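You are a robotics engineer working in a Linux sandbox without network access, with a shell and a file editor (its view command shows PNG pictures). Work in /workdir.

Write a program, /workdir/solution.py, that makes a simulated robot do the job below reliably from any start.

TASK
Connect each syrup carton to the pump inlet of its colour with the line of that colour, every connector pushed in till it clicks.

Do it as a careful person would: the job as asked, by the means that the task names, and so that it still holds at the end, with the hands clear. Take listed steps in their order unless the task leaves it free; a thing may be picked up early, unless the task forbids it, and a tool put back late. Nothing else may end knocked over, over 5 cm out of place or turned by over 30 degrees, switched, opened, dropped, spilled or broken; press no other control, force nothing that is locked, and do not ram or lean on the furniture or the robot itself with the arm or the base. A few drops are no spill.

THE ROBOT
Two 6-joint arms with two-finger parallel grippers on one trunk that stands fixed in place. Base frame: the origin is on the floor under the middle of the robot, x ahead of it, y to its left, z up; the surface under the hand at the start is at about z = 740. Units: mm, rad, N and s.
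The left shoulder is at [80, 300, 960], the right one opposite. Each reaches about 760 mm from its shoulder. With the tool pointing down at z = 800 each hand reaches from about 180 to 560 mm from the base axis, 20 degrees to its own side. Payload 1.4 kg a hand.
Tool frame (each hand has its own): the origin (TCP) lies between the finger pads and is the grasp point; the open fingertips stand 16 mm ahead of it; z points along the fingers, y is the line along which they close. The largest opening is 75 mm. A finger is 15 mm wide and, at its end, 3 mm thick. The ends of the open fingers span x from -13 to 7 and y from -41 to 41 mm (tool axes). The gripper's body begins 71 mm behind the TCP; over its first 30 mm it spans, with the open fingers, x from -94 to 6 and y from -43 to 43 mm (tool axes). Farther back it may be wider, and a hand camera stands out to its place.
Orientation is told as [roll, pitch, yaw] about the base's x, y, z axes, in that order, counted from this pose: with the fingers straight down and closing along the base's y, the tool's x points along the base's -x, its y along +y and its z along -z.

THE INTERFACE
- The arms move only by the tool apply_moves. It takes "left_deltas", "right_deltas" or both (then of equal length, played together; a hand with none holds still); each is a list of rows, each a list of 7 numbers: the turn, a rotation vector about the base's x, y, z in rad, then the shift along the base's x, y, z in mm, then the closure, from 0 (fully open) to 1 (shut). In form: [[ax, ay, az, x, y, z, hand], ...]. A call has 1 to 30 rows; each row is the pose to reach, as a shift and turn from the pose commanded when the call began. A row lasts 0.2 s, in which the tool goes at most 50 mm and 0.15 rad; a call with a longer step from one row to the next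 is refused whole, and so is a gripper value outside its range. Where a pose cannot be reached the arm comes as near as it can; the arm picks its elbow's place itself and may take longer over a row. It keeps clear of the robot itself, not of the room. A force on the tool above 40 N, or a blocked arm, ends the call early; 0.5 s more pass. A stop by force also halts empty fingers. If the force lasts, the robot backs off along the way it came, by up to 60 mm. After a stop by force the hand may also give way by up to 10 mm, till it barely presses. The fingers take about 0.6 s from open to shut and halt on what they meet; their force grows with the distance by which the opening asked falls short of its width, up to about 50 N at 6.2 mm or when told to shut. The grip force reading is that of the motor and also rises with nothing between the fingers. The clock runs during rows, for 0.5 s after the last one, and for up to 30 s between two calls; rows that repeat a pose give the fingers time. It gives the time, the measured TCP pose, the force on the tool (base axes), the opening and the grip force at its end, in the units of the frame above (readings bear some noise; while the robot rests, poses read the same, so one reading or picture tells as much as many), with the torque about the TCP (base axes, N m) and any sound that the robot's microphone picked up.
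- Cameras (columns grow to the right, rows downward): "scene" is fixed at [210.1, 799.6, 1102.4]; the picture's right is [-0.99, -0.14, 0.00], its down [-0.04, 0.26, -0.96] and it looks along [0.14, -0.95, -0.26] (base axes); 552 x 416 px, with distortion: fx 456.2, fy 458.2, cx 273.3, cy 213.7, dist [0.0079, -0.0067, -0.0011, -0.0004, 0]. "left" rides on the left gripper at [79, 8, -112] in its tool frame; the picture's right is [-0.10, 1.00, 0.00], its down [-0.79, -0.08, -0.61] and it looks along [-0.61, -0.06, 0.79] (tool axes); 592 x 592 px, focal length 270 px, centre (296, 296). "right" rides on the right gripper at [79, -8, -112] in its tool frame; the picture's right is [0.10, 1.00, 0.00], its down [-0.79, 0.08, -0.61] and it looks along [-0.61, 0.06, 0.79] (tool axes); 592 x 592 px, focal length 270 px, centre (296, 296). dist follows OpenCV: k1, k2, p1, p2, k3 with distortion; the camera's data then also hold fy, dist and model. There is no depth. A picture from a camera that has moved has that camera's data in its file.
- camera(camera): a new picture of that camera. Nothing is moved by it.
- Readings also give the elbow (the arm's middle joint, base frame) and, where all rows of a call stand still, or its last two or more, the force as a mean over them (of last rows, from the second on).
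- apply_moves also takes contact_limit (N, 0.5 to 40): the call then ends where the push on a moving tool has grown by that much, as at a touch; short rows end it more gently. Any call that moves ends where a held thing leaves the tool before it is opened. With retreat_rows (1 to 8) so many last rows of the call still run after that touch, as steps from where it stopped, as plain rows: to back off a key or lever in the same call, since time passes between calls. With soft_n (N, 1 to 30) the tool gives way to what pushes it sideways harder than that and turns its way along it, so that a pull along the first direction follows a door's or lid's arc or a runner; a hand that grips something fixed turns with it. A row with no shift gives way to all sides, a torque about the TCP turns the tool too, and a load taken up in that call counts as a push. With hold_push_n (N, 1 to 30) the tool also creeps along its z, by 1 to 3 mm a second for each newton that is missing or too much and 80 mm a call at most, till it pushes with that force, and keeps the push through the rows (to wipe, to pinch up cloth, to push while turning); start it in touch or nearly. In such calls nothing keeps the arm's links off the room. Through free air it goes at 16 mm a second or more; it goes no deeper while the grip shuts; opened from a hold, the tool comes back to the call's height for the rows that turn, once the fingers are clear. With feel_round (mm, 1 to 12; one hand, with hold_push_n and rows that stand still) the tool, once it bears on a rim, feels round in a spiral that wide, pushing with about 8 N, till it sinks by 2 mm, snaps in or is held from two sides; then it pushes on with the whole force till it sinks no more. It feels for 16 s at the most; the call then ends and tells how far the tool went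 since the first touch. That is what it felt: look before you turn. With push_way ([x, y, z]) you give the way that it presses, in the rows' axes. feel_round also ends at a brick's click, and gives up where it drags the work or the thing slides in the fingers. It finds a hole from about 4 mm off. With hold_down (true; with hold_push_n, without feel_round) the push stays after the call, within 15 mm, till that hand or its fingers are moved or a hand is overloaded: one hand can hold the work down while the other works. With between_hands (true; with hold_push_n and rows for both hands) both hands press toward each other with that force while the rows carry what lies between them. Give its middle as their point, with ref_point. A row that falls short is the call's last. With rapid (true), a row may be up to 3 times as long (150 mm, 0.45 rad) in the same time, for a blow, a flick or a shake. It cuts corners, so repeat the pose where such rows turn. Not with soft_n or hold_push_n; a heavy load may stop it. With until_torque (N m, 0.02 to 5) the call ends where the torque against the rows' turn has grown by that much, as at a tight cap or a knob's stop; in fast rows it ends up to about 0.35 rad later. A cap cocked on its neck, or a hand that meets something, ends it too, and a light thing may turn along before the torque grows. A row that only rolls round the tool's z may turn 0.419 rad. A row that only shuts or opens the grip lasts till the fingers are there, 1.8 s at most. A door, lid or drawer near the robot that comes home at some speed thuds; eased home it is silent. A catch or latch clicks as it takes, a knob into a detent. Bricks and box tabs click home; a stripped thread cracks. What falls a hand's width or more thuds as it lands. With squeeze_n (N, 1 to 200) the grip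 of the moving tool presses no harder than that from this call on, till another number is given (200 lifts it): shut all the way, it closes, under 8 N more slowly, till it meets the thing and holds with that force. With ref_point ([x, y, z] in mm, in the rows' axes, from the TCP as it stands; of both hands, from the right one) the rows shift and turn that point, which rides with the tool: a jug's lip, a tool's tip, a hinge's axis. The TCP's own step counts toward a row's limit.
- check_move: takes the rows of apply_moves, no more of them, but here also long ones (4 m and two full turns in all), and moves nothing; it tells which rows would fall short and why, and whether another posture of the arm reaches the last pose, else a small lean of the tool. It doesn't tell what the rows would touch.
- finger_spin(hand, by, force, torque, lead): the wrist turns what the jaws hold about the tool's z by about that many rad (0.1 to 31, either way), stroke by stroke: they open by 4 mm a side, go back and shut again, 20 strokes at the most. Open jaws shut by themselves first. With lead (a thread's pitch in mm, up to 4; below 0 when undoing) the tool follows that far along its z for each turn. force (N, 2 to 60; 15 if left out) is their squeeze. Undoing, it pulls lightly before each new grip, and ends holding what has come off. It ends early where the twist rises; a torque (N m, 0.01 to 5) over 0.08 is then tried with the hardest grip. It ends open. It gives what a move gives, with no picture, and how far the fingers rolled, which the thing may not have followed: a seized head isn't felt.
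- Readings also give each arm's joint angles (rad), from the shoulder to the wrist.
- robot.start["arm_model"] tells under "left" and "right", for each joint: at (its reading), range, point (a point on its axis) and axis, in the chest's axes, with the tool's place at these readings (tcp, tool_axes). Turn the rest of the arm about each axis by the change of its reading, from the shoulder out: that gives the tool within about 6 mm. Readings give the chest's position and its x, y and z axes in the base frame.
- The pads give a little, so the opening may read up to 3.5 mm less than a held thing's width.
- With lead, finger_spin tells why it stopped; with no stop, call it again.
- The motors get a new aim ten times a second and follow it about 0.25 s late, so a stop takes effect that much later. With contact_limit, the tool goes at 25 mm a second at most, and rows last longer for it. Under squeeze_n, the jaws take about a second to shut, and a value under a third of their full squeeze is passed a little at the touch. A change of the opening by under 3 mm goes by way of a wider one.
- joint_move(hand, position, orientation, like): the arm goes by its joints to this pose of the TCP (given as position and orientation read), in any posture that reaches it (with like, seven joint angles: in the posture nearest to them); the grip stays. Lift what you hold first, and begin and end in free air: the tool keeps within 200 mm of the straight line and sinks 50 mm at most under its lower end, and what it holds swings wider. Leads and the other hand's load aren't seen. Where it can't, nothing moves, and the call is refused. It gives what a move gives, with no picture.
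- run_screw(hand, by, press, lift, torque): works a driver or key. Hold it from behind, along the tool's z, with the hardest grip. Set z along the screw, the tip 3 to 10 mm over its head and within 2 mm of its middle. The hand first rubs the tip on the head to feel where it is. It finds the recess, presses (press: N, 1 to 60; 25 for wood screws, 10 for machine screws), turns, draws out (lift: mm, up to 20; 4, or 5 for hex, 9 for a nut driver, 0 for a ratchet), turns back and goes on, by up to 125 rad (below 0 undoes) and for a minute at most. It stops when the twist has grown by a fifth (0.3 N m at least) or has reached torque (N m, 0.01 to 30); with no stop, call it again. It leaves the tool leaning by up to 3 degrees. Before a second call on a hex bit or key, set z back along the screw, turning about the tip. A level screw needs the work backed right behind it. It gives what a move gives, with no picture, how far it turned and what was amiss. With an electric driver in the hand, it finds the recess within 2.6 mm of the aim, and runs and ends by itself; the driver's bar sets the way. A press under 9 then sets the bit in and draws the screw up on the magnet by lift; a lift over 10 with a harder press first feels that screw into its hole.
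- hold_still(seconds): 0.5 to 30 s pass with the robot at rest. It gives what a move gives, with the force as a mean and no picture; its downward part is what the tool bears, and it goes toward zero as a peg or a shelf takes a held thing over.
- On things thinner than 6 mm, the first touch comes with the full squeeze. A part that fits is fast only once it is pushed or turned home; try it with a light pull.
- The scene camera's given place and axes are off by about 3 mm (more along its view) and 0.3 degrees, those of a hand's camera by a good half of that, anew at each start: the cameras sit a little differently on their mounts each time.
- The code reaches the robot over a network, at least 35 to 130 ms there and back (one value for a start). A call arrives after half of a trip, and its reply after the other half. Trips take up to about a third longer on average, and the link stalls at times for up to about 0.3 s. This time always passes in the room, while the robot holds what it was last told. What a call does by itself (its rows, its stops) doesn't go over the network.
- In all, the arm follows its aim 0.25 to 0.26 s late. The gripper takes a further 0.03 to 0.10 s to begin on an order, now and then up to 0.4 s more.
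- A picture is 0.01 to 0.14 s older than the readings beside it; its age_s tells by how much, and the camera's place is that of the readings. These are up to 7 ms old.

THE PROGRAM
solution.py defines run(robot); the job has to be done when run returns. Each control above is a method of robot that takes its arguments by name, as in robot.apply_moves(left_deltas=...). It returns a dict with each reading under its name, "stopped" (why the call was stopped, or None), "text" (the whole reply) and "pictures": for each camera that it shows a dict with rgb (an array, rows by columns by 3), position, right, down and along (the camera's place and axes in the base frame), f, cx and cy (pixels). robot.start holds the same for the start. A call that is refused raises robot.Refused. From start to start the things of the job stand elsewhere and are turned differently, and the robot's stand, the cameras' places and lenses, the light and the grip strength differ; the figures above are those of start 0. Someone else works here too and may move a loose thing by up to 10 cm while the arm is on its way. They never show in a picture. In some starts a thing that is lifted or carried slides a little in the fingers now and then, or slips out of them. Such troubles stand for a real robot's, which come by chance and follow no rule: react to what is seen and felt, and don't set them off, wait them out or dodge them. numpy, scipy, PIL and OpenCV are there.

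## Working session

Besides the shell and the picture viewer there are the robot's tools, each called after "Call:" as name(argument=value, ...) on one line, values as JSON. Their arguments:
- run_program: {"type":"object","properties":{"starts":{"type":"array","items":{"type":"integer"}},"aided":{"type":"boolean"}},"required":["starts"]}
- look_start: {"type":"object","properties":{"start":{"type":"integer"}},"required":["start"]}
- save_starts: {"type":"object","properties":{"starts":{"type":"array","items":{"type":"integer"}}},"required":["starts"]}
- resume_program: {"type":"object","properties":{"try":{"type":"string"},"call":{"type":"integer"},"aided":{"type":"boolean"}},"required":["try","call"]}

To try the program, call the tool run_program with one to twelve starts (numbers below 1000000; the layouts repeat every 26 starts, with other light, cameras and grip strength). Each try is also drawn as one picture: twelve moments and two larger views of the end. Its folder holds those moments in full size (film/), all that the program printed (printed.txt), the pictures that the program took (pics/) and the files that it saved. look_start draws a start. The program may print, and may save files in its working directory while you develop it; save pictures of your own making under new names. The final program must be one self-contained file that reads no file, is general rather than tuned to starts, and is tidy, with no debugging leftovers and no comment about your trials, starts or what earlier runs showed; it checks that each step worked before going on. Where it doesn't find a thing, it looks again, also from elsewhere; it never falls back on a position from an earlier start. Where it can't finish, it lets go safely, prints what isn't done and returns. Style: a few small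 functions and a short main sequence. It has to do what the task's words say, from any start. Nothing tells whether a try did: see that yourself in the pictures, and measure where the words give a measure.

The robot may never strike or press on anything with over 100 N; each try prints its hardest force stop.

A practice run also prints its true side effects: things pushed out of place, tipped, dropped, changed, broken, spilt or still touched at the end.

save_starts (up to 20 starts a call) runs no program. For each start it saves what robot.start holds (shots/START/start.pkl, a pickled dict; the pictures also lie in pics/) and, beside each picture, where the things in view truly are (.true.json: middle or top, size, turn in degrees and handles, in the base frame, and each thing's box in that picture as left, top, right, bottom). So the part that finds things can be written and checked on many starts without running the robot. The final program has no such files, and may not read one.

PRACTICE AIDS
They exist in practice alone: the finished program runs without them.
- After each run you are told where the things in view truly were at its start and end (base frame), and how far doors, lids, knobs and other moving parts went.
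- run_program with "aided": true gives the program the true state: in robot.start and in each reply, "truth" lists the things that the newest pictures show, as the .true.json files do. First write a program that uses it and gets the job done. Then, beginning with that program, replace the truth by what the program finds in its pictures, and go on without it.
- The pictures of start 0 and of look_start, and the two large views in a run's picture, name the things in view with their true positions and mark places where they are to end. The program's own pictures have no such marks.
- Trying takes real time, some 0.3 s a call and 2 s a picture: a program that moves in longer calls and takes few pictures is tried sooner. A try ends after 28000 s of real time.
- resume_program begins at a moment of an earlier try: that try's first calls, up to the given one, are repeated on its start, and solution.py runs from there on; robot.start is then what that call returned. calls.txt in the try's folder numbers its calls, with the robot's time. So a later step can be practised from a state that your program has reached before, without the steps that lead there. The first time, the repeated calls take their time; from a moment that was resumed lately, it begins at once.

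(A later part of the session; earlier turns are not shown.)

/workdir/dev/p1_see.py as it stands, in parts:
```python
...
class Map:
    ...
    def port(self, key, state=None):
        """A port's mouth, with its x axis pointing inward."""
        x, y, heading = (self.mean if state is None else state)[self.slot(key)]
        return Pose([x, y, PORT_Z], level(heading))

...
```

Call:
run_program(starts=[130,131,132,133,134,135,136,137,138,139,140,141])

```text
start 130: the program ran to its end; ended at 503 s after 329 calls; force stops 0; side effects: none; picture: runs/033_start130/film.png
truly, at the start (base frame, mm): red syrup line middle [322.0, 296.0, 744.0]; red connector middle [431.0, 268.0, 748.0], turned 54.0 degrees; red connector middle [382.0, 200.0, 748.0], turned 54.0 degrees; green syrup line middle [308.0, -74.0, 744.0]; green connector middle [421.0, -86.0, 748.0], turned 62.0 degrees; green connector middle [382.0, -161.0, 748.0], turned 62.0 degrees; orange syrup line middle [262.0, 85.0, 744.0]; orange connector middle [365.0, 36.0, 748.0], turned 86.0 degrees; orange connector middle [370.0, 120.0, 748.0], turned 86.0 degrees; yellow syrup line middle [257.0, -291.0, 744.0]; yellow connector middle [357.0, -345.0, 748.0], turned 83.0 degrees; yellow connector middle [367.0, -261.0, 748.0], turned 83.0 degrees; cranberry syrup carton middle [551.0, 278.0, 820.0], turned -91.0 degrees; orange syrup carton middle [552.0, -203.0, 820.0], turned -90.0 degrees; napkin caddy middle [417.0, 482.0, 758.0], turned -90.0 degrees; lime syrup carton middle [552.0, 163.0, 820.0], turned -90.0 degrees
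truly, at the end (base frame, mm): red syrup line middle [382.0, 141.0, 779.0]; red connector middle [468.0, 277.0, 790.0], turned 94.0 degrees; red connector middle [468.0, 9.0, 790.0], turned 89.0 degrees; green syrup line middle [365.0, 114.0, 770.0]; green connector middle [469.0, 163.0, 790.0], turned 90.0 degrees; green connector middle [468.0, 64.0, 789.0], turned 90.0 degrees; orange syrup line middle [365.0, -153.0, 771.0]; orange connector middle [470.0, -203.0, 790.0], turned 90.0 degrees; orange connector middle [468.0, -104.0, 790.0], turned 90.0 degrees; yellow syrup line middle [382.0, -181.0, 780.0]; yellow connector middle [469.0, -314.0, 790.0], turned 87.0 degrees; yellow connector middle [468.0, -48.0, 790.0], turned 91.0 degrees; valve piston middle [377.0, -522.0, 768.0], turned 90.0 degrees; valve sleeve middle [272.0, -522.0, 760.0], turned 90.0 degrees; napkin caddy middle [417.0, 482.0, 758.0], turned -90.0 degrees; valve piston middle [377.0, -577.0, 768.0], turned 90.0 degrees
All eight connectors clicked in.

start 131: the program ran to its end; ended at 560 s after 357 calls; force stops 0; side effects: none; picture: runs/033_start131/film.png
truly, at the start (base frame, mm): red syrup line middle [277.0, 145.0, 743.0]; red connector middle [333.0, 244.0, 748.0], turned 129.0 degrees; red connector middle [386.0, 178.0, 748.0], turned 129.0 degrees; green syrup line middle [319.0, -45.0, 744.0]; green connector middle [428.0, -12.0, 748.0], turned 85.0 degrees; green connector middle [421.0, -96.0, 748.0], turned 85.0 degrees; orange syrup line middle [367.0, 28.0, 752.0]; orange connector middle [483.0, 46.0, 748.0], turned 122.0 degrees; orange connector middle [439.0, 117.0, 748.0], turned 121.0 degrees; yellow syrup line middle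 [311.0, -223.0, 744.0]; yellow connector middle [384.0, -310.0, 748.0], turned 62.0 degrees; yellow connector middle [424.0, -236.0, 748.0], turned 62.0 degrees; lime syrup carton middle [586.0, 150.0, 820.0], turned -88.0 degrees; orange syrup carton middle [602.0, -203.0, 820.0], turned -90.0 degrees; cranberry syrup carton middle [596.0, 288.0, 820.0], turned -87.0 degrees
truly, at the end (base frame, mm): red syrup line middle [435.0, 148.0, 780.0]; red connector middle [518.0, 289.0, 790.0], turned 94.0 degrees; red connector middle [518.0, 9.0, 790.0], turned 88.0 degrees; green syrup line middle [415.0, 109.0, 770.0]; green connector middle [519.0, 155.0, 790.0], turned 91.0 degrees; green connector middle [518.0, 64.0, 790.0], turned 89.0 degrees; orange syrup line middle [411.0, -150.0, 775.0]; orange connector middle [519.0, -203.0, 790.0], turned 89.0 degrees; orange connector middle [518.0, -104.0, 790.0], turned 90.0 degrees; yellow syrup line middle [431.0, -182.0, 787.0]; yellow connector middle [519.0, -314.0, 790.0], turned 88.0 degrees; yellow connector middle [518.0, -48.0, 790.0], turned 91.0 degrees; valve sleeve middle [322.0, -522.0, 760.0], turned 90.0 degrees; valve piston middle [427.0, -522.0, 768.0], turned 90.0 degrees; valve sleeve middle [322.0, -577.0, 760.0], turned 90.0 degrees; napkin caddy middle [467.0, 482.0, 758.0], turned -90.0 degrees
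All eight connectors clicked in.

start 132: the program ran to its end; ended at 514 s after 317 calls; force stops 0; side effects: none; picture: runs/033_start132/film.png
truly, at the start (base frame, mm): red syrup line middle [318.0, 182.0, 744.0]; red connector middle [416.0, 238.0, 748.0], turned 98.0 degrees; red connector middle [428.0, 155.0, 748.0], turned 98.0 degrees; green syrup line middle [293.0, -122.0, 745.0]; green connector middle [410.0, -112.0, 749.0], turned 75.0 degrees; green connector middle [379.0, -196.0, 748.0], turned 72.0 degrees; orange syrup line middle [286.0, -14.0, 746.0]; orange connector middle [397.0, -9.0, 748.0], turned 114.0 degrees; orange connector middle [368.0, 65.0, 748.0], turned 113.0 degrees; yellow syrup line middle [244.0, -335.0, 744.0]; yellow connector middle [356.0, -312.0, 748.0], turned 123.0 degrees; yellow connector middle [310.0, -242.0, 748.0], turned 123.0 degrees; lime syrup carton middle [552.0, 163.0, 820.0], turned -90.0 degrees; orange syrup carton middle [552.0, -203.0, 820.0], turned -90.0 degrees; cranberry syrup carton middle [552.0, 275.0, 820.0], turned -90.0 degrees; tonic syrup carton middle [552.0, -315.0, 820.0], turned -90.0 degrees
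truly, at the end (base frame, mm): red syrup line middle [381.0, 141.0, 780.0]; red connector middle [467.0, 275.0, 790.0], turned 92.0 degrees; red connector middle [468.0, 8.0, 790.0], turned 89.0 degrees; green syrup line middle [365.0, 114.0, 771.0]; green connector middle [469.0, 164.0, 790.0], turned 90.0 degrees; green connector middle [468.0, 64.0, 790.0], turned 90.0 degrees; orange syrup line middle [364.0, -153.0, 770.0]; orange connector middle [468.0, -203.0, 789.0], turned 89.0 degrees; orange connector middle [468.0, -104.0, 790.0], turned 90.0 degrees; yellow syrup line middle [381.0, -181.0, 780.0]; yellow connector middle [468.0, -314.0, 790.0], turned 87.0 degrees; yellow connector middle [468.0, -49.0, 790.0], turned 92.0 degrees; valve piston middle [377.0, -522.0, 768.0], turned 90.0 degrees; valve sleeve middle [272.0, -522.0, 760.0], turned 90.0 degrees; napkin caddy middle [417.0, 482.0, 758.0], turned -90.0 degrees; valve piston middle [377.0, -577.0, 768.0], turned 90.0 degrees
All eight connectors clicked in.

start 133: the program ran to its end; ended at 519 s after 332 calls; force stops 1, the hardest at 40 N; side effects: none; picture: runs/033_start133/film.png
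truly, at the start (base frame, mm): red syrup line middle [310.0, 231.0, 746.0]; red connector middle [428.0, 268.0, 748.0], turned 91.0 degrees; red connector middle [401.0, 188.0, 748.0], turned 91.0 degrees; green syrup line middle [357.0, -78.0, 744.0]; green connector middle [450.0, -12.0, 748.0], turned 104.0 degrees; green connector middle [470.0, -94.0, 748.0], turned 104.0 degrees; orange syrup line middle [306.0, 107.0, 745.0]; orange connector middle [412.0, 52.0, 748.0], turned 80.0 degrees; orange connector middle [401.0, 115.0, 749.0], turned 68.0 degrees; yellow syrup line middle [293.0, -316.0, 744.0]; yellow connector middle [407.0, -307.0, 748.0], turned 116.0 degrees; yellow connector middle [370.0, -232.0, 748.0], turned 116.0 degrees; napkin caddy middle [467.0, 482.0, 758.0], turned -90.0 degrees; orange syrup carton middle [584.0, -195.0, 820.0], turned -87.0 degrees; cranberry syrup carton middle [588.0, 281.0, 820.0], turned -90.0 degrees; tonic syrup carton middle [602.0, -315.0, 820.0], turned -90.0 degrees
truly, at the end (base frame, mm): red syrup line middle [433.0, 143.0, 781.0]; red connector middle [517.0, 280.0, 790.0], turned 93.0 degrees; red connector middle [518.0, 8.0, 790.0], turned 89.0 degrees; green syrup line middle [415.0, 108.0, 771.0]; green connector middle [519.0, 152.0, 790.0], turned 90.0 degrees; green connector middle [518.0, 64.0, 790.0], turned 90.0 degrees; orange syrup line middle [415.0, -146.0, 770.0]; orange connector middle [519.0, -192.0, 790.0], turned 90.0 degrees; orange connector middle [518.0, -104.0, 790.0], turned 90.0 degrees; yellow syrup line middle [432.0, -181.0, 779.0]; yellow connector middle [519.0, -314.0, 790.0], turned 87.0 degrees; yellow connector middle [518.0, -48.0, 790.0], turned 91.0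 degrees; valve sleeve middle [322.0, -522.0, 760.0], turned 90.0 degrees; valve piston middle [427.0, -522.0, 768.0], turned 90.0 degrees; valve sleeve middle [322.0, -577.0, 760.0], turned 90.0 degrees; napkin caddy middle [467.0, 482.0, 758.0], turned -90.0 degrees
All eight connectors clicked in.

start 134: the program ran to its end; ended at 530 s after 339 calls; force stops 2, the hardest at 44 N; side effects: none; picture: runs/033_start134/film.png
truly, at the start (base frame, mm): red syrup line middle [340.0, 204.0, 744.0]; red connector middle [439.0, 260.0, 748.0], turned 98.0 degrees; red connector middle [450.0, 177.0, 748.0], turned 98.0 degrees; green syrup line middle [318.0, -105.0, 744.0]; green connector middle [430.0, -88.0, 748.0], turned 77.0 degrees; green connector middle [411.0, -170.0, 748.0], turned 77.0 degrees; orange syrup line middle [325.0, 51.0, 744.0]; orange connector middle [436.0, 28.0, 748.0], turned 100.0 degrees; orange connector middle [422.0, 110.0, 748.0], turned 100.0 degrees; yellow syrup line middle [317.0, -273.0, 744.0]; yellow connector middle [406.0, -344.0, 748.0], turned 73.0 degrees; yellow connector middle [430.0, -264.0, 748.0], turned 73.0 degrees; valve sleeve middle [322.0, -522.0, 760.0], turned 90.0 degrees; valve sleeve middle [322.0, -577.0, 760.0], turned 90.0 degrees; valve piston middle [427.0, -522.0, 768.0], turned 90.0 degrees; valve sleeve middle [322.0, -632.0, 760.0], turned 90.0 degrees
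truly, at the end (base frame, mm): red syrup line middle [432.0, 142.0, 780.0]; red connector middle [519.0, 278.0, 790.0], turned 94.0 degrees; red connector middle [518.0, 9.0, 790.0], turned 88.0 degrees; green syrup line middle [415.0, 114.0, 770.0]; green connector middle [519.0, 163.0, 789.0], turned 90.0 degrees; green connector middle [518.0, 64.0, 790.0], turned 90.0 degrees; orange syrup line middle [415.0, -148.0, 769.0]; orange connector middle [519.0, -193.0, 789.0], turned 89.0 degrees; orange connector middle [518.0, -104.0, 790.0], turned 89.0 degrees; yellow syrup line middle [435.0, -188.0, 780.0]; yellow connector middle [519.0, -329.0, 790.0], turned 87.0 degrees; yellow connector middle [518.0, -49.0, 790.0], turned 92.0 degrees; valve sleeve middle [322.0, -522.0, 760.0], turned 90.0 degrees; valve piston middle [427.0, -522.0, 768.0], turned 90.0 degrees; valve sleeve middle [322.0, -577.0, 760.0], turned 90.0 degrees; napkin caddy middle [467.0, 482.0, 758.0], turned -90.0 degrees
All eight connectors clicked in.

start 135: the program ran to its end; ended at 509 s after 317 calls; force stops 0; side effects: none; picture: runs/033_start135/film.png
truly, at the start (base frame, mm): red syrup line middle [260.0, 153.0, 743.0]; red connector middle [326.0, 246.0, 748.0], turned 123.0 degrees; red connector middle [372.0, 175.0, 748.0], turned 123.0 degrees; green syrup line middle [348.0, -127.0, 744.0]; green connector middle [460.0, -109.0, 748.0], turned 77.0 degrees; green connector middle [441.0, -191.0, 748.0], turned 77.0 degrees; orange syrup line middle [348.0, 26.0, 744.0]; orange connector middle [459.0, 1.0, 748.0], turned 99.0 degrees; orange connector middle [446.0, 84.0, 748.0], turned 99.0 degrees; yellow syrup line middle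 [329.0, -286.0, 744.0]; yellow connector middle [436.0, -323.0, 748.0], turned 93.0 degrees; yellow connector middle [432.0, -239.0, 748.0], turned 93.0 degrees; valve sleeve middle [322.0, -522.0, 760.0], turned 90.0 degrees; valve sleeve middle [322.0, -577.0, 760.0], turned 90.0 degrees; valve piston middle [427.0, -522.0, 768.0], turned 90.0 degrees; valve sleeve middle [322.0, -632.0, 760.0], turned 90.0 degrees
truly, at the end (base frame, mm): red syrup line middle [432.0, 142.0, 780.0]; red connector middle [519.0, 274.0, 790.0], turned 92.0 degrees; red connector middle [518.0, 9.0, 790.0], turned 88.0 degrees; green syrup line middle [415.0, 114.0, 771.0]; green connector middle [519.0, 163.0, 790.0], turned 90.0 degrees; green connector middle [518.0, 64.0, 790.0], turned 90.0 degrees; orange syrup line middle [415.0, -153.0, 772.0]; orange connector middle [519.0, -203.0, 790.0], turned 89.0 degrees; orange connector middle [518.0, -104.0, 790.0], turned 90.0 degrees; yellow syrup line middle [432.0, -181.0, 781.0]; yellow connector middle [519.0, -314.0, 790.0], turned 88.0 degrees; yellow connector middle [518.0, -48.0, 790.0], turned 91.0 degrees; valve sleeve middle [322.0, -522.0, 760.0], turned 90.0 degrees; valve piston middle [427.0, -522.0, 768.0], turned 90.0 degrees; valve sleeve middle [322.0, -577.0, 760.0], turned 90.0 degrees; napkin caddy middle [467.0, 482.0, 758.0], turned -90.0 degrees
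All eight connectors clicked in.

start 136: the program ran to its end; ended at 521 s after 336 calls; force stops 0; side effects: none; picture: runs/033_start136/film.png
truly, at the start (base frame, mm): red syrup line middle [258.0, 183.0, 743.0]; red connector middle [336.0, 260.0, 748.0], turned 112.0 degrees; red connector middle [373.0, 191.0, 749.0], turned 114.0 degrees; green syrup line middle [291.0, -34.0, 744.0]; green connector middle [403.0, -15.0, 748.0], turned 78.0 degrees; green connector middle [385.0, -98.0, 748.0], turned 78.0 degrees; orange syrup line middle [350.0, 166.0, 744.0]; orange connector middle [432.0, 88.0, 748.0], turned 69.0 degrees; orange connector middle [463.0, 166.0, 748.0], turned 68.0 degrees; yellow syrup line middle [357.0, -255.0, 744.0]; yellow connector middle [469.0, -277.0, 748.0], turned 101.0 degrees; yellow connector middle [454.0, -194.0, 748.0], turned 101.0 degrees; orange syrup carton middle [583.0, -199.0, 820.0], turned -91.0 degrees; lime syrup carton middle [590.0, 154.0, 820.0], turned -86.0 degrees; tonic syrup carton middle [602.0, -315.0, 820.0], turned -90.0 degrees; cranberry syrup carton middle [602.0, 275.0, 820.0], turned -90.0 degrees
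truly, at the end (base frame, mm): red syrup line middle [432.0, 140.0, 780.0]; red connector middle [519.0, 274.0, 790.0], turned 93.0 degrees; red connector middle [518.0, 8.0, 790.0], turned 89.0 degrees; green syrup line middle [415.0, 111.0, 771.0]; green connector middle [519.0, 159.0, 790.0], turned 91.0 degrees; green connector middle [518.0, 64.0, 790.0], turned 90.0 degrees; orange syrup line middle [415.0, -151.0, 770.0]; orange connector middle [519.0, -202.0, 790.0], turned 89.0 degrees; orange connector middle [518.0, -104.0, 790.0], turned 90.0 degrees; yellow syrup line middle [432.0, -181.0, 780.0]; yellow connector middle [519.0, -314.0, 790.0], turned 88.0 degrees; yellow connector middle [518.0, -48.0, 790.0], turned 91.0 degrees; valve sleeve middle [322.0, -522.0, 760.0], turned 90.0 degrees; valve piston middle [427.0, -522.0, 768.0], turned 90.0 degrees; valve sleeve middle [322.0, -577.0, 760.0], turned 90.0 degrees; napkin caddy middle [467.0, 482.0, 758.0], turned -90.0 degrees
All eight connectors clicked in.

start 137: the program ran to its end; ended at 490 s after 318 calls; force stops 1, the hardest at 40 N; side effects: none; picture: runs/033_start137/film.png
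truly, at the start (base frame, mm): red syrup line middle [267.0, 245.0, 743.0]; red connector middle [381.0, 242.0, 748.0], turned 67.0 degrees; red connector middle [347.0, 164.0, 748.0], turned 67.0 degrees; green syrup line middle [315.0, -136.0, 746.0]; green connector middle [407.0, -71.0, 748.0], turned 104.0 degrees; green connector middle [427.0, -146.0, 748.0], turned 106.0 degrees; orange syrup line middle [370.0, 85.0, 744.0]; orange connector middle [463.0, 24.0, 748.0], turned 76.0 degrees; orange connector middle [484.0, 106.0, 748.0], turned 75.0 degrees; yellow syrup line middle [280.0, -202.0, 744.0]; yellow connector middle [353.0, -285.0, 748.0], turned 64.0 degrees; yellow connector middle [394.0, -216.0, 749.0], turned 62.0 degrees; orange syrup carton middle [602.0, -203.0, 820.0], turned -90.0 degrees; tonic syrup carton middle [602.0, -315.0, 820.0], turned -90.0 degrees; lime syrup carton middle [602.0, 163.0, 820.0], turned -90.0 degrees; cranberry syrup carton middle [602.0, 275.0, 820.0], turned -90.0 degrees
truly, at the end (base frame, mm): red syrup line middle [432.0, 140.0, 780.0]; red connector middle [519.0, 274.0, 790.0], turned 93.0 degrees; red connector middle [518.0, 8.0, 790.0], turned 90.0 degrees; green syrup line middle [415.0, 112.0, 770.0]; green connector middle [519.0, 163.0, 790.0], turned 90.0 degrees; green connector middle [518.0, 64.0, 790.0], turned 90.0 degrees; orange syrup line middle [415.0, -159.0, 771.0]; orange connector middle [519.0, -203.0, 790.0], turned 90.0 degrees; orange connector middle [518.0, -104.0, 790.0], turned 90.0 degrees; yellow syrup line middle [432.0, -181.0, 780.0]; yellow connector middle [519.0, -314.0, 790.0], turned 88.0 degrees; yellow connector middle [518.0, -48.0, 790.0], turned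 91.0 degrees; valve sleeve middle [322.0, -522.0, 760.0], turned 90.0 degrees; valve piston middle [427.0, -522.0, 768.0], turned 90.0 degrees; valve sleeve middle [322.0, -577.0, 760.0], turned 90.0 degrees; napkin caddy middle [467.0, 482.0, 758.0], turned -90.0 degrees
All eight connectors clicked in.

start 138: the program ran to its end; ended at 499 s after 320 calls; force stops 0; side effects: none; picture: runs/033_start138/film.png
truly, at the start (base frame, mm): red syrup line middle [334.0, 257.0, 744.0]; red connector middle [435.0, 310.0, 748.0], turned 96.0 degrees; red connector middle [444.0, 227.0, 748.0], turned 96.0 degrees; green syrup line middle [331.0, -32.0, 745.0]; green connector middle [431.0, 20.0, 749.0], turned 94.0 degrees; green connector middle [442.0, -72.0, 748.0], turned 91.0 degrees; orange syrup line middle [332.0, 77.0, 746.0]; orange connector middle [444.0, 69.0, 748.0], turned 108.0 degrees; orange connector middle [420.0, 156.0, 748.0], turned 112.0 degrees; yellow syrup line middle [350.0, -250.0, 744.0]; yellow connector middle [459.0, -221.0, 748.0], turned 127.0 degrees; yellow connector middle [409.0, -154.0, 748.0], turned 127.0 degrees; valve sleeve middle [322.0, -472.0, 760.0], turned 90.0 degrees; valve sleeve middle [322.0, -527.0, 760.0], turned 90.0 degrees; valve piston middle [427.0, -472.0, 768.0], turned 90.0 degrees; valve sleeve middle [322.0, -582.0, 760.0], turned 90.0 degrees
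truly, at the end (base frame, mm): red syrup line middle [432.0, 190.0, 780.0]; red connector middle [519.0, 324.0, 790.0], turned 93.0 degrees; red connector middle [518.0, 58.0, 790.0], turned 89.0 degrees; green syrup line middle [415.0, 158.0, 771.0]; green connector middle [519.0, 201.0, 790.0], turned 90.0 degrees; green connector middle [518.0, 114.0, 790.0], turned 90.0 degrees; orange syrup line middle [415.0, -103.0, 771.0]; orange connector middle [519.0, -153.0, 790.0], turned 90.0 degrees; orange connector middle [518.0, -54.0, 790.0], turned 89.0 degrees; yellow syrup line middle [431.0, -131.0, 780.0]; yellow connector middle [518.0, -264.0, 790.0], turned 87.0 degrees; yellow connector middle [518.0, 2.0, 790.0], turned 92.0 degrees; valve sleeve middle [322.0, -472.0, 760.0], turned 90.0 degrees; valve sleeve middle [322.0, -527.0, 760.0], turned 90.0 degrees; valve piston middle [427.0, -472.0, 768.0], turned 90.0 degrees; valve piston middle [427.0, -527.0, 768.0], turned 90.0 degrees
All eight connectors clicked in.

start 139: the program ran to its end; ended at 595 s after 392 calls; force stops 0; side effects: none; picture: runs/033_start139/film.png
truly, at the start (base frame, mm): red syrup line middle [227.0, 54.0, 743.0]; red connector middle [322.0, 117.0, 748.0], turned 102.0 degrees; red connector middle [339.0, 34.0, 748.0], turned 102.0 degrees; green syrup line middle [308.0, -155.0, 744.0]; green connector middle [417.0, -141.0, 749.0], turned 73.0 degrees; green connector middle [402.0, -226.0, 748.0], turned 74.0 degrees; orange syrup line middle [338.0, -69.0, 746.0]; orange connector middle [450.0, -69.0, 748.0], turned 112.0 degrees; orange connector middle [421.0, 9.0, 748.0], turned 112.0 degrees; yellow syrup line middle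 [254.0, -323.0, 744.0]; yellow connector middle [345.0, -391.0, 748.0], turned 75.0 degrees; yellow connector middle [367.0, -310.0, 748.0], turned 75.0 degrees; cranberry syrup carton middle [539.0, 231.0, 820.0], turned -86.0 degrees; napkin caddy middle [417.0, 432.0, 758.0], turned -90.0 degrees; orange syrup carton middle [538.0, -246.0, 820.0], turned -86.0 degrees; lime syrup carton middle [552.0, 113.0, 820.0], turned -90.0 degrees
truly, at the end (base frame, mm): red syrup line middle [383.0, 95.0, 780.0]; red connector middle [467.0, 234.0, 790.0], turned 94.0 degrees; red connector middle [468.0, -41.0, 790.0], turned 89.0 degrees; green syrup line middle [364.0, 64.0, 770.0]; green connector middle [467.0, 114.0, 789.0], turned 90.0 degrees; green connector middle [468.0, 14.0, 790.0], turned 90.0 degrees; orange syrup line middle [363.0, -198.0, 770.0]; orange connector middle [466.0, -243.0, 790.0], turned 90.0 degrees; orange connector middle [469.0, -154.0, 790.0], turned 90.0 degrees; yellow syrup line middle [381.0, -231.0, 780.0]; yellow connector middle [469.0, -364.0, 790.0], turned 88.0 degrees; yellow connector middle [468.0, -99.0, 790.0], turned 92.0 degrees; napkin caddy middle [417.0, 432.0, 758.0], turned -90.0 degrees; valve sleeve middle [272.0, -572.0, 760.0], turned 90.0 degrees; valve piston middle [377.0, -572.0, 768.0], turned 90.0 degrees; tonic syrup carton middle [553.0, -365.0, 820.0], turned -90.0 degrees
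All eight connectors clicked in.

start 140: the program ran to its end; ended at 491 s after 316 calls; force stops 1, the hardest at 40 N; side effects: none; picture: runs/033_start140/film.png
truly, at the start (base frame, mm): red syrup line middle [373.0, 408.0, 744.0]; red connector middle [485.0, 390.0, 748.0], turned 59.0 degrees; red connector middle [442.0, 318.0, 748.0], turned 59.0 degrees; green syrup line middle [361.0, 19.0, 748.0]; green connector middle [450.0, 87.0, 748.0], turned 105.0 degrees; green connector middle [475.0, 6.0, 748.0], turned 105.0 degrees; orange syrup line middle [330.0, 147.0, 745.0]; orange connector middle [442.0, 124.0, 750.0], turned 101.0 degrees; orange connector middle [425.0, 218.0, 748.0], turned 105.0 degrees; yellow syrup line middle [318.0, -228.0, 744.0]; yellow connector middle [428.0, -199.0, 748.0], turned 126.0 degrees; yellow connector middle [379.0, -131.0, 748.0], turned 126.0 degrees; valve piston middle [427.0, -422.0, 768.0], turned 90.0 degrees; valve sleeve middle [322.0, -422.0, 760.0], turned 90.0 degrees; valve piston middle [427.0, -477.0, 768.0], turned 90.0 degrees; tonic syrup carton middle [584.0, -212.0, 820.0], turned -90.0 degrees
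truly, at the end (base frame, mm): red syrup line middle [434.0, 245.0, 781.0]; red connector middle [519.0, 383.0, 790.0], turned 94.0 degrees; red connector middle [518.0, 108.0, 790.0], turned 89.0 degrees; green syrup line middle [415.0, 210.0, 771.0]; green connector middle [519.0, 257.0, 790.0], turned 91.0 degrees; green connector middle [518.0, 164.0, 790.0], turned 90.0 degrees; orange syrup line middle [414.0, -51.0, 770.0]; orange connector middle [518.0, -99.0, 789.0], turned 90.0 degrees; orange connector middle [518.0, -4.0, 790.0], turned 90.0 degrees; yellow syrup line middle [431.0, -80.0, 779.0]; yellow connector middle [519.0, -212.0, 790.0], turned 87.0 degrees; yellow connector middle [518.0, 51.0, 790.0], turned 91.0 degrees; valve sleeve middle [322.0, -422.0, 760.0], turned 90.0 degrees; valve sleeve middle [322.0, -477.0, 760.0], turned 90.0 degrees; valve piston middle [427.0, -422.0, 768.0], turned 90.0 degrees; valve sleeve middle [322.0, -532.0, 760.0], turned 90.0 degrees
All eight connectors clicked in.

start 141: the program ran to its end; ended at 524 s after 324 calls; force stops 0; side effects: none; picture: runs/033_start141/film.png
truly, at the start (base frame, mm): red syrup line middle [351.0, 193.0, 744.0]; red connector middle [461.0, 220.0, 748.0], turned 82.0 degrees; red connector middle [450.0, 137.0, 748.0], turned 82.0 degrees; green syrup line middle [304.0, -152.0, 744.0]; green connector middle [390.0, -78.0, 748.0], turned 109.0 degrees; green connector middle [418.0, -157.0, 748.0], turned 109.0 degrees; orange syrup line middle [337.0, 20.0, 744.0]; orange connector middle [450.0, 8.0, 748.0], turned 105.0 degrees; orange connector middle [428.0, 89.0, 748.0], turned 105.0 degrees; yellow syrup line middle [358.0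, -310.0, 744.0]; yellow connector middle [471.0, -317.0, 748.0], turned 108.0 degrees; yellow connector middle [445.0, -237.0, 748.0], turned 108.0 degrees; napkin caddy middle [467.0, 432.0, 758.0], turned -90.0 degrees; orange syrup carton middle [600.0, -246.0, 820.0], turned -93.0 degrees; cranberry syrup carton middle [602.0, 225.0, 820.0], turned -90.0 degrees; tonic syrup carton middle [601.0, -372.0, 820.0], turned -91.0 degrees
truly, at the end (base frame, mm): red syrup line middle [432.0, 91.0, 781.0]; red connector middle [519.0, 224.0, 790.0], turned 92.0 degrees; red connector middle [518.0, -42.0, 790.0], turned 89.0 degrees; green syrup line middle [415.0, 64.0, 772.0]; green connector middle [519.0, 113.0, 790.0], turned 90.0 degrees; green connector middle [518.0, 14.0, 790.0], turned 90.0 degrees; orange syrup line middle [415.0, -200.0, 769.0]; orange connector middle [519.0, -249.0, 789.0], turned 89.0 degrees; orange connector middle [518.0, -154.0, 789.0], turned 89.0 degrees; yellow syrup line middle [433.0, -235.0, 779.0]; yellow connector middle [519.0, -371.0, 790.0], turned 87.0 degrees; yellow connector middle [518.0, -99.0, 790.0], turned 92.0 degrees; napkin caddy middle [467.0, 432.0, 758.0], turned -90.0 degrees; valve sleeve middle [322.0, -572.0, 760.0], turned 90.0 degrees; valve piston middle [427.0, -572.0, 768.0], turned 90.0 degrees; valve sleeve middle [322.0, -627.0, 760.0], turned 90.0 degrees
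All eight connectors clicked in.
```

```bash
cd /workdir; cp solution.py dev/solution_033.py; ls runs/033_start139 runs/033_start139/film; ls runs/033_start139/pics | tail -4; for d in runs/033_*; do echo "$d: $(cat $d/printed.txt | tr '\n' '|')"; done
```

```text
runs/033_start139:
calls.txt
film
film.png
pics
printed.txt
solution.py

runs/033_start139/film:
00_0s.png
01_23s.png
02_60s.png
03_83s.png
04_107s.png
05_149s.png
06_187s.png
07_259s.png
08_321s.png
09_397s.png
10_543s.png
11_595s.png
437_right.json
437_right.png
440_left.json
440_left.png
runs/033_start130: All eight connectors clicked in.|
runs/033_start131: All eight connectors clicked in.|
runs/033_start132: All eight connectors clicked in.|
runs/033_start133: All eight connectors clicked in.|
runs/033_start134: All eight connectors clicked in.|
runs/033_start135: All eight connectors clicked in.|
runs/033_start136: All eight connectors clicked in.|
runs/033_start137: All eight connectors clicked in.|
runs/033_start138: All eight connectors clicked in.|
runs/033_start139: All eight connectors clicked in.|
runs/033_start140: All eight connectors clicked in.|
runs/033_start141: All eight connectors clicked in.|
```

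View /workdir/runs/033_start139/film.png

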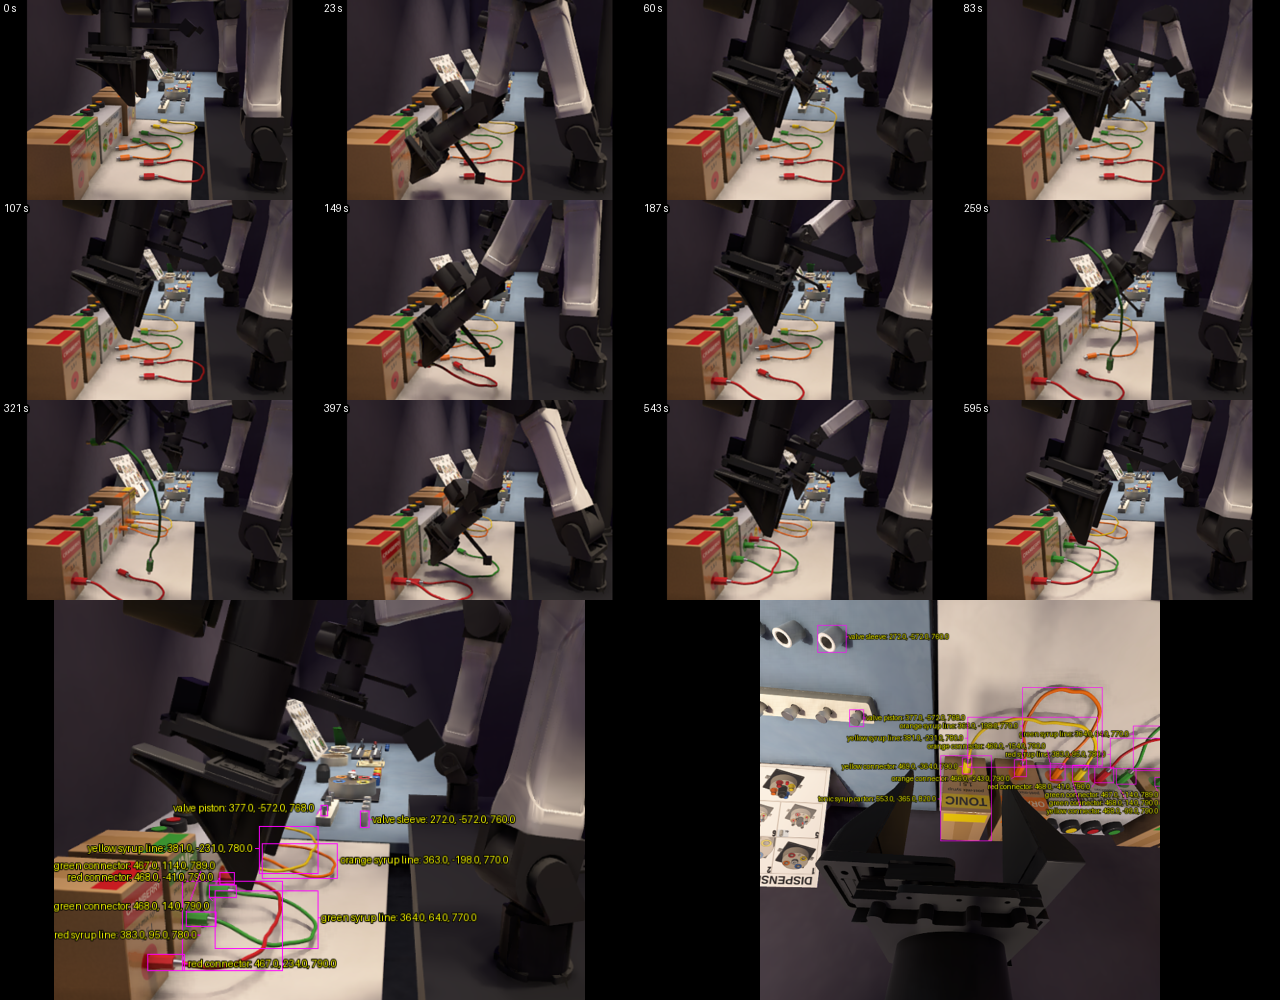

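```bash
cd /workdir; tail -2 runs/033_start139/calls.txt; cat > solution.py <<'E'
import numpy as np
def run(robot):
    N={'cranberry':'red','lime':'green','orange':'orange','tonic':'yellow'}; T={}
    for side,s in (('left',1),('right',-1)):
        for dy in (-110,-110):
            robot.apply_moves(**{side+'_deltas':[[0,-0.04*k,0,3*k,s*dy*k/4,-8*k,0] for k in range(1,5)]})
            r=robot.camera(camera=side)
            for t in r['truth']: T[(t['name'],round(t['centre'][1]/20))]=t
        robot.apply_moves(**{side+'_deltas':[[0,0.04*k,0,-3*k,s*27*k,8*k,0] for k in range(1,9)]})
    for k,c in N.items():
        for b in [t for t in T.values() if t['name']==k+' syrup carton'][:1]:
            a=np.radians(b['yaw']+90); ax=np.array([np.cos(a),np.sin(a),0]); port=np.array(b['centre'])-70*ax
            print(k,b['centre'],[round(float((np.array(t['centre'])-port)@ax),1) for t in T.values() if t['name']==c+' connector' and abs(t['centre'][1]-port[1])<10])
E
```

```text
391 592.5 s camera
392 594.7 s apply_moves
```

Call:
resume_program(try="033_start139", call=392, aided=true)

```text
start 139: the program ran to its end; ended at 605 s after 10 calls; force stops 0; side effects: none; picture: runs/034_start139/film.png
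truly, at the start (base frame, mm): red syrup line middle [227.0, 54.0, 743.0]; red connector middle [322.0, 117.0, 748.0], turned 102.0 degrees; red connector middle [339.0, 34.0, 748.0], turned 102.0 degrees; green syrup line middle [308.0, -155.0, 744.0]; green connector middle [417.0, -141.0, 749.0], turned 73.0 degrees; green connector middle [402.0, -226.0, 748.0], turned 74.0 degrees; orange syrup line middle [338.0, -69.0, 746.0]; orange connector middle [450.0, -69.0, 748.0], turned 112.0 degrees; orange connector middle [421.0, 9.0, 748.0], turned 112.0 degrees; yellow syrup line middle [254.0, -323.0, 744.0]; yellow connector middle [345.0, -391.0, 748.0], turned 75.0 degrees; yellow connector middle [367.0, -310.0, 748.0], turned 75.0 degrees; cranberry syrup carton middle [539.0, 231.0, 820.0], turned -86.0 degrees; napkin caddy middle [417.0, 432.0, 758.0], turned -90.0 degrees; orange syrup carton middle [538.0, -246.0, 820.0], turned -86.0 degrees; lime syrup carton middle [552.0, 113.0, 820.0], turned -90.0 degrees
truly, at the end (base frame, mm): red syrup line middle [383.0, 95.0, 780.0]; red connector middle [467.0, 234.0, 790.0], turned 94.0 degrees; red connector middle [468.0, -41.0, 790.0], turned 89.0 degrees; green syrup line middle [364.0, 64.0, 770.0]; green connector middle [467.0, 114.0, 789.0], turned 90.0 degrees; green connector middle [468.0, 14.0, 790.0], turned 90.0 degrees; orange syrup line middle [363.0, -198.0, 770.0]; orange connector middle [466.0, -243.0, 790.0], turned 90.0 degrees; orange connector middle [469.0, -154.0, 790.0], turned 90.0 degrees; yellow syrup line middle [381.0, -231.0, 780.0]; yellow connector middle [469.0, -364.0, 790.0], turned 88.0 degrees; yellow connector middle [468.0, -99.0, 790.0], turned 92.0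 degrees; napkin caddy middle [417.0, 432.0, 758.0], turned -90.0 degrees; valve sleeve middle [272.0, -572.0, 760.0], turned 90.0 degrees; valve piston middle [377.0, -572.0, 768.0], turned 90.0 degrees; tonic syrup carton middle [553.0, -365.0, 820.0], turned -90.0 degrees
cranberry [551.0, 236.0, 820.0] [-14.0]
lime [552.0, 114.0, 820.0] [-15.0]
orange [550.0, -243.0, 820.0] [-14.0]
tonic [553.0, -365.0, 820.0] [-14.0]
```

```bash
cd /workdir; cp dev/solution_033.py solution.py; cmp solution.py runs/033_start139/solution.py && echo restored
```

```text
restored
```

```bash
cd /workdir; python3 - <<'E'
import ast,re,collections
src=open('solution.py').read(); tree=ast.parse(src)
words=collections.Counter(re.findall(r'[A-Za-z_]\w*',src))
defs=[n.name for n in ast.walk(tree) if isinstance(n,(ast.FunctionDef,ast.ClassDef))]+[t.id for n in tree.body if isinstance(n,ast.Assign) for t in n.targets if isinstance(t,ast.Name)]
print('unused defs',[d for d in defs if words[d]<2 and not d.startswith('__')])
for f in ast.walk(tree):
    if isinstance(f,ast.FunctionDef):
        st={n.id for n in ast.walk(f) if isinstance(n,ast.Name) and isinstance(n.ctx,ast.Store)}|{a.arg for a in f.args.args}
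        ld={n.id for n in ast.walk(f) if isinstance(n,ast.Name) and isinstance(n.ctx,ast.Load)}
        u=st-ld-{'_','self'}
        if u: print(f.name,'unused',u)
attrs={n.attr for n in ast.walk(tree) if isinstance(n,ast.Attribute) and isinstance(n.ctx,ast.Store)}-{n.attr for n in ast.walk(tree) if isinstance(n,ast.Attribute) and isinstance(n.ctx,ast.Load)}
print('unread attrs',attrs)
print('longest functions',sorted(((f.end_lineno-f.lineno+1,f.name) for f in ast.walk(tree) if isinstance(f,ast.FunctionDef)),reverse=True)[:6])
print('max line',max(map(len,src.split('\n'))))
E
grep -nE "open\(|pickle|truth|print\(|trial|#D|debug|TODO|\brun [0-9]|start [0-9]" solution.py; grep -nE "^\s*#|  # " solution.py | cut -c1-150 | tail -32
```

```text
unused defs []
unread attrs set()
longest functions [(32, 'fit_connector'), (31, 'pick'), (29, 'fit_disc'), (24, 'update'), (24, 'find_ends'), (23, 'run')]
max line 135
1216:            print(setback)
1231:        print(setback)
1364:        print(setback)
1370:    print('Not done: ' + ', '.join(missing) if missing else 'All eight connectors clicked in.')
16:HALF = 15.0                     # half length of that body
17:TIP = 26.0                      # from the body's middle to the end of the metal tip
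18:TAIL = 27.0                     # from the body's middle to the end of the hose ferrule
20:# Hue range, least saturation, and RGB weights that set the colour off from card and counter.
38:# ---------------------------------------------------------------- geometry
91:# ---------------------------------------------------------------- pictures
311:        changes = best + grid(steps, counts)        # sideways, up, nose down
317:        edges[(ahead - back) * view.depth(rear.p) / view.f < 2.2, 8:11] = 0.3     # the rear edge must not count twice
379:# ---------------------------------------------------------------- arm model and map of the ports
392:        self.limits[2, 0] = 0.45    # keeps the elbow bent
434:        self.plugged, self.jammed = set(), set()    # the ports that hold a connector, and those of them that gave no click
435:        self.knocked = set()                        # those whose connector a finger has leant on
436:        self.lines = {}                             # the y about which each line's loose ends lie
543:# ---------------------------------------------------------------- the arms
545:TILT = np.radians(48)           # the hand leans forward: its body clears the cartons, its camera the counter
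546:STIFFNESS = np.array([80, 80, 80, 10, 10, 10]) * 1e3    # of each joint, N mm per rad
547:FRICTION = np.array([9, 28, 20, 19, 19, 14]) * 1e-3     # by how much a moving joint trails its command, rad
549:STAND = 200.0                   # the least x at which a hand's camera is clear of the robot's stand
587:        self.held, self.colour = None, None     # pose in the tool's axes and colour of the connector in the hand
588:        self.entry, self.partner = 0.0, None    # the y at which the hand came down for that connector; the other arm
708:        self.lag = lag      # what held the hand was not friction
750:# ---------------------------------------------------------------- looking about
752:GAP = 36.0                      # opening with which a connector is taken and let go
753:CARRY = TABLE + 100             # height at which a held connector clears the plugged ones
754:HANG = TABLE + 390              # height at which a line hangs clear of the counter
756:HAND = np.array([[x, side * y, z] for side in (-1, 1)       # corners of the fingers, the gripper's body and its camera
878:# ---------------------------------------------------------------- handling the cartons and the lines
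1040:    arm.note(arm.robot.hold_still(seconds=3), arm.aim)      # the swinging dies down
1058:# ---------------------------------------------------------------- plugging in
1060:# Where the tip is aimed in turn, in mm toward the arm's own side and up: on touching, it slides the other way.
1062:# The ever harder pushes: force in N, and how far the connector is waggled, in rad.
1207:# ---------------------------------------------------------------- the job
```

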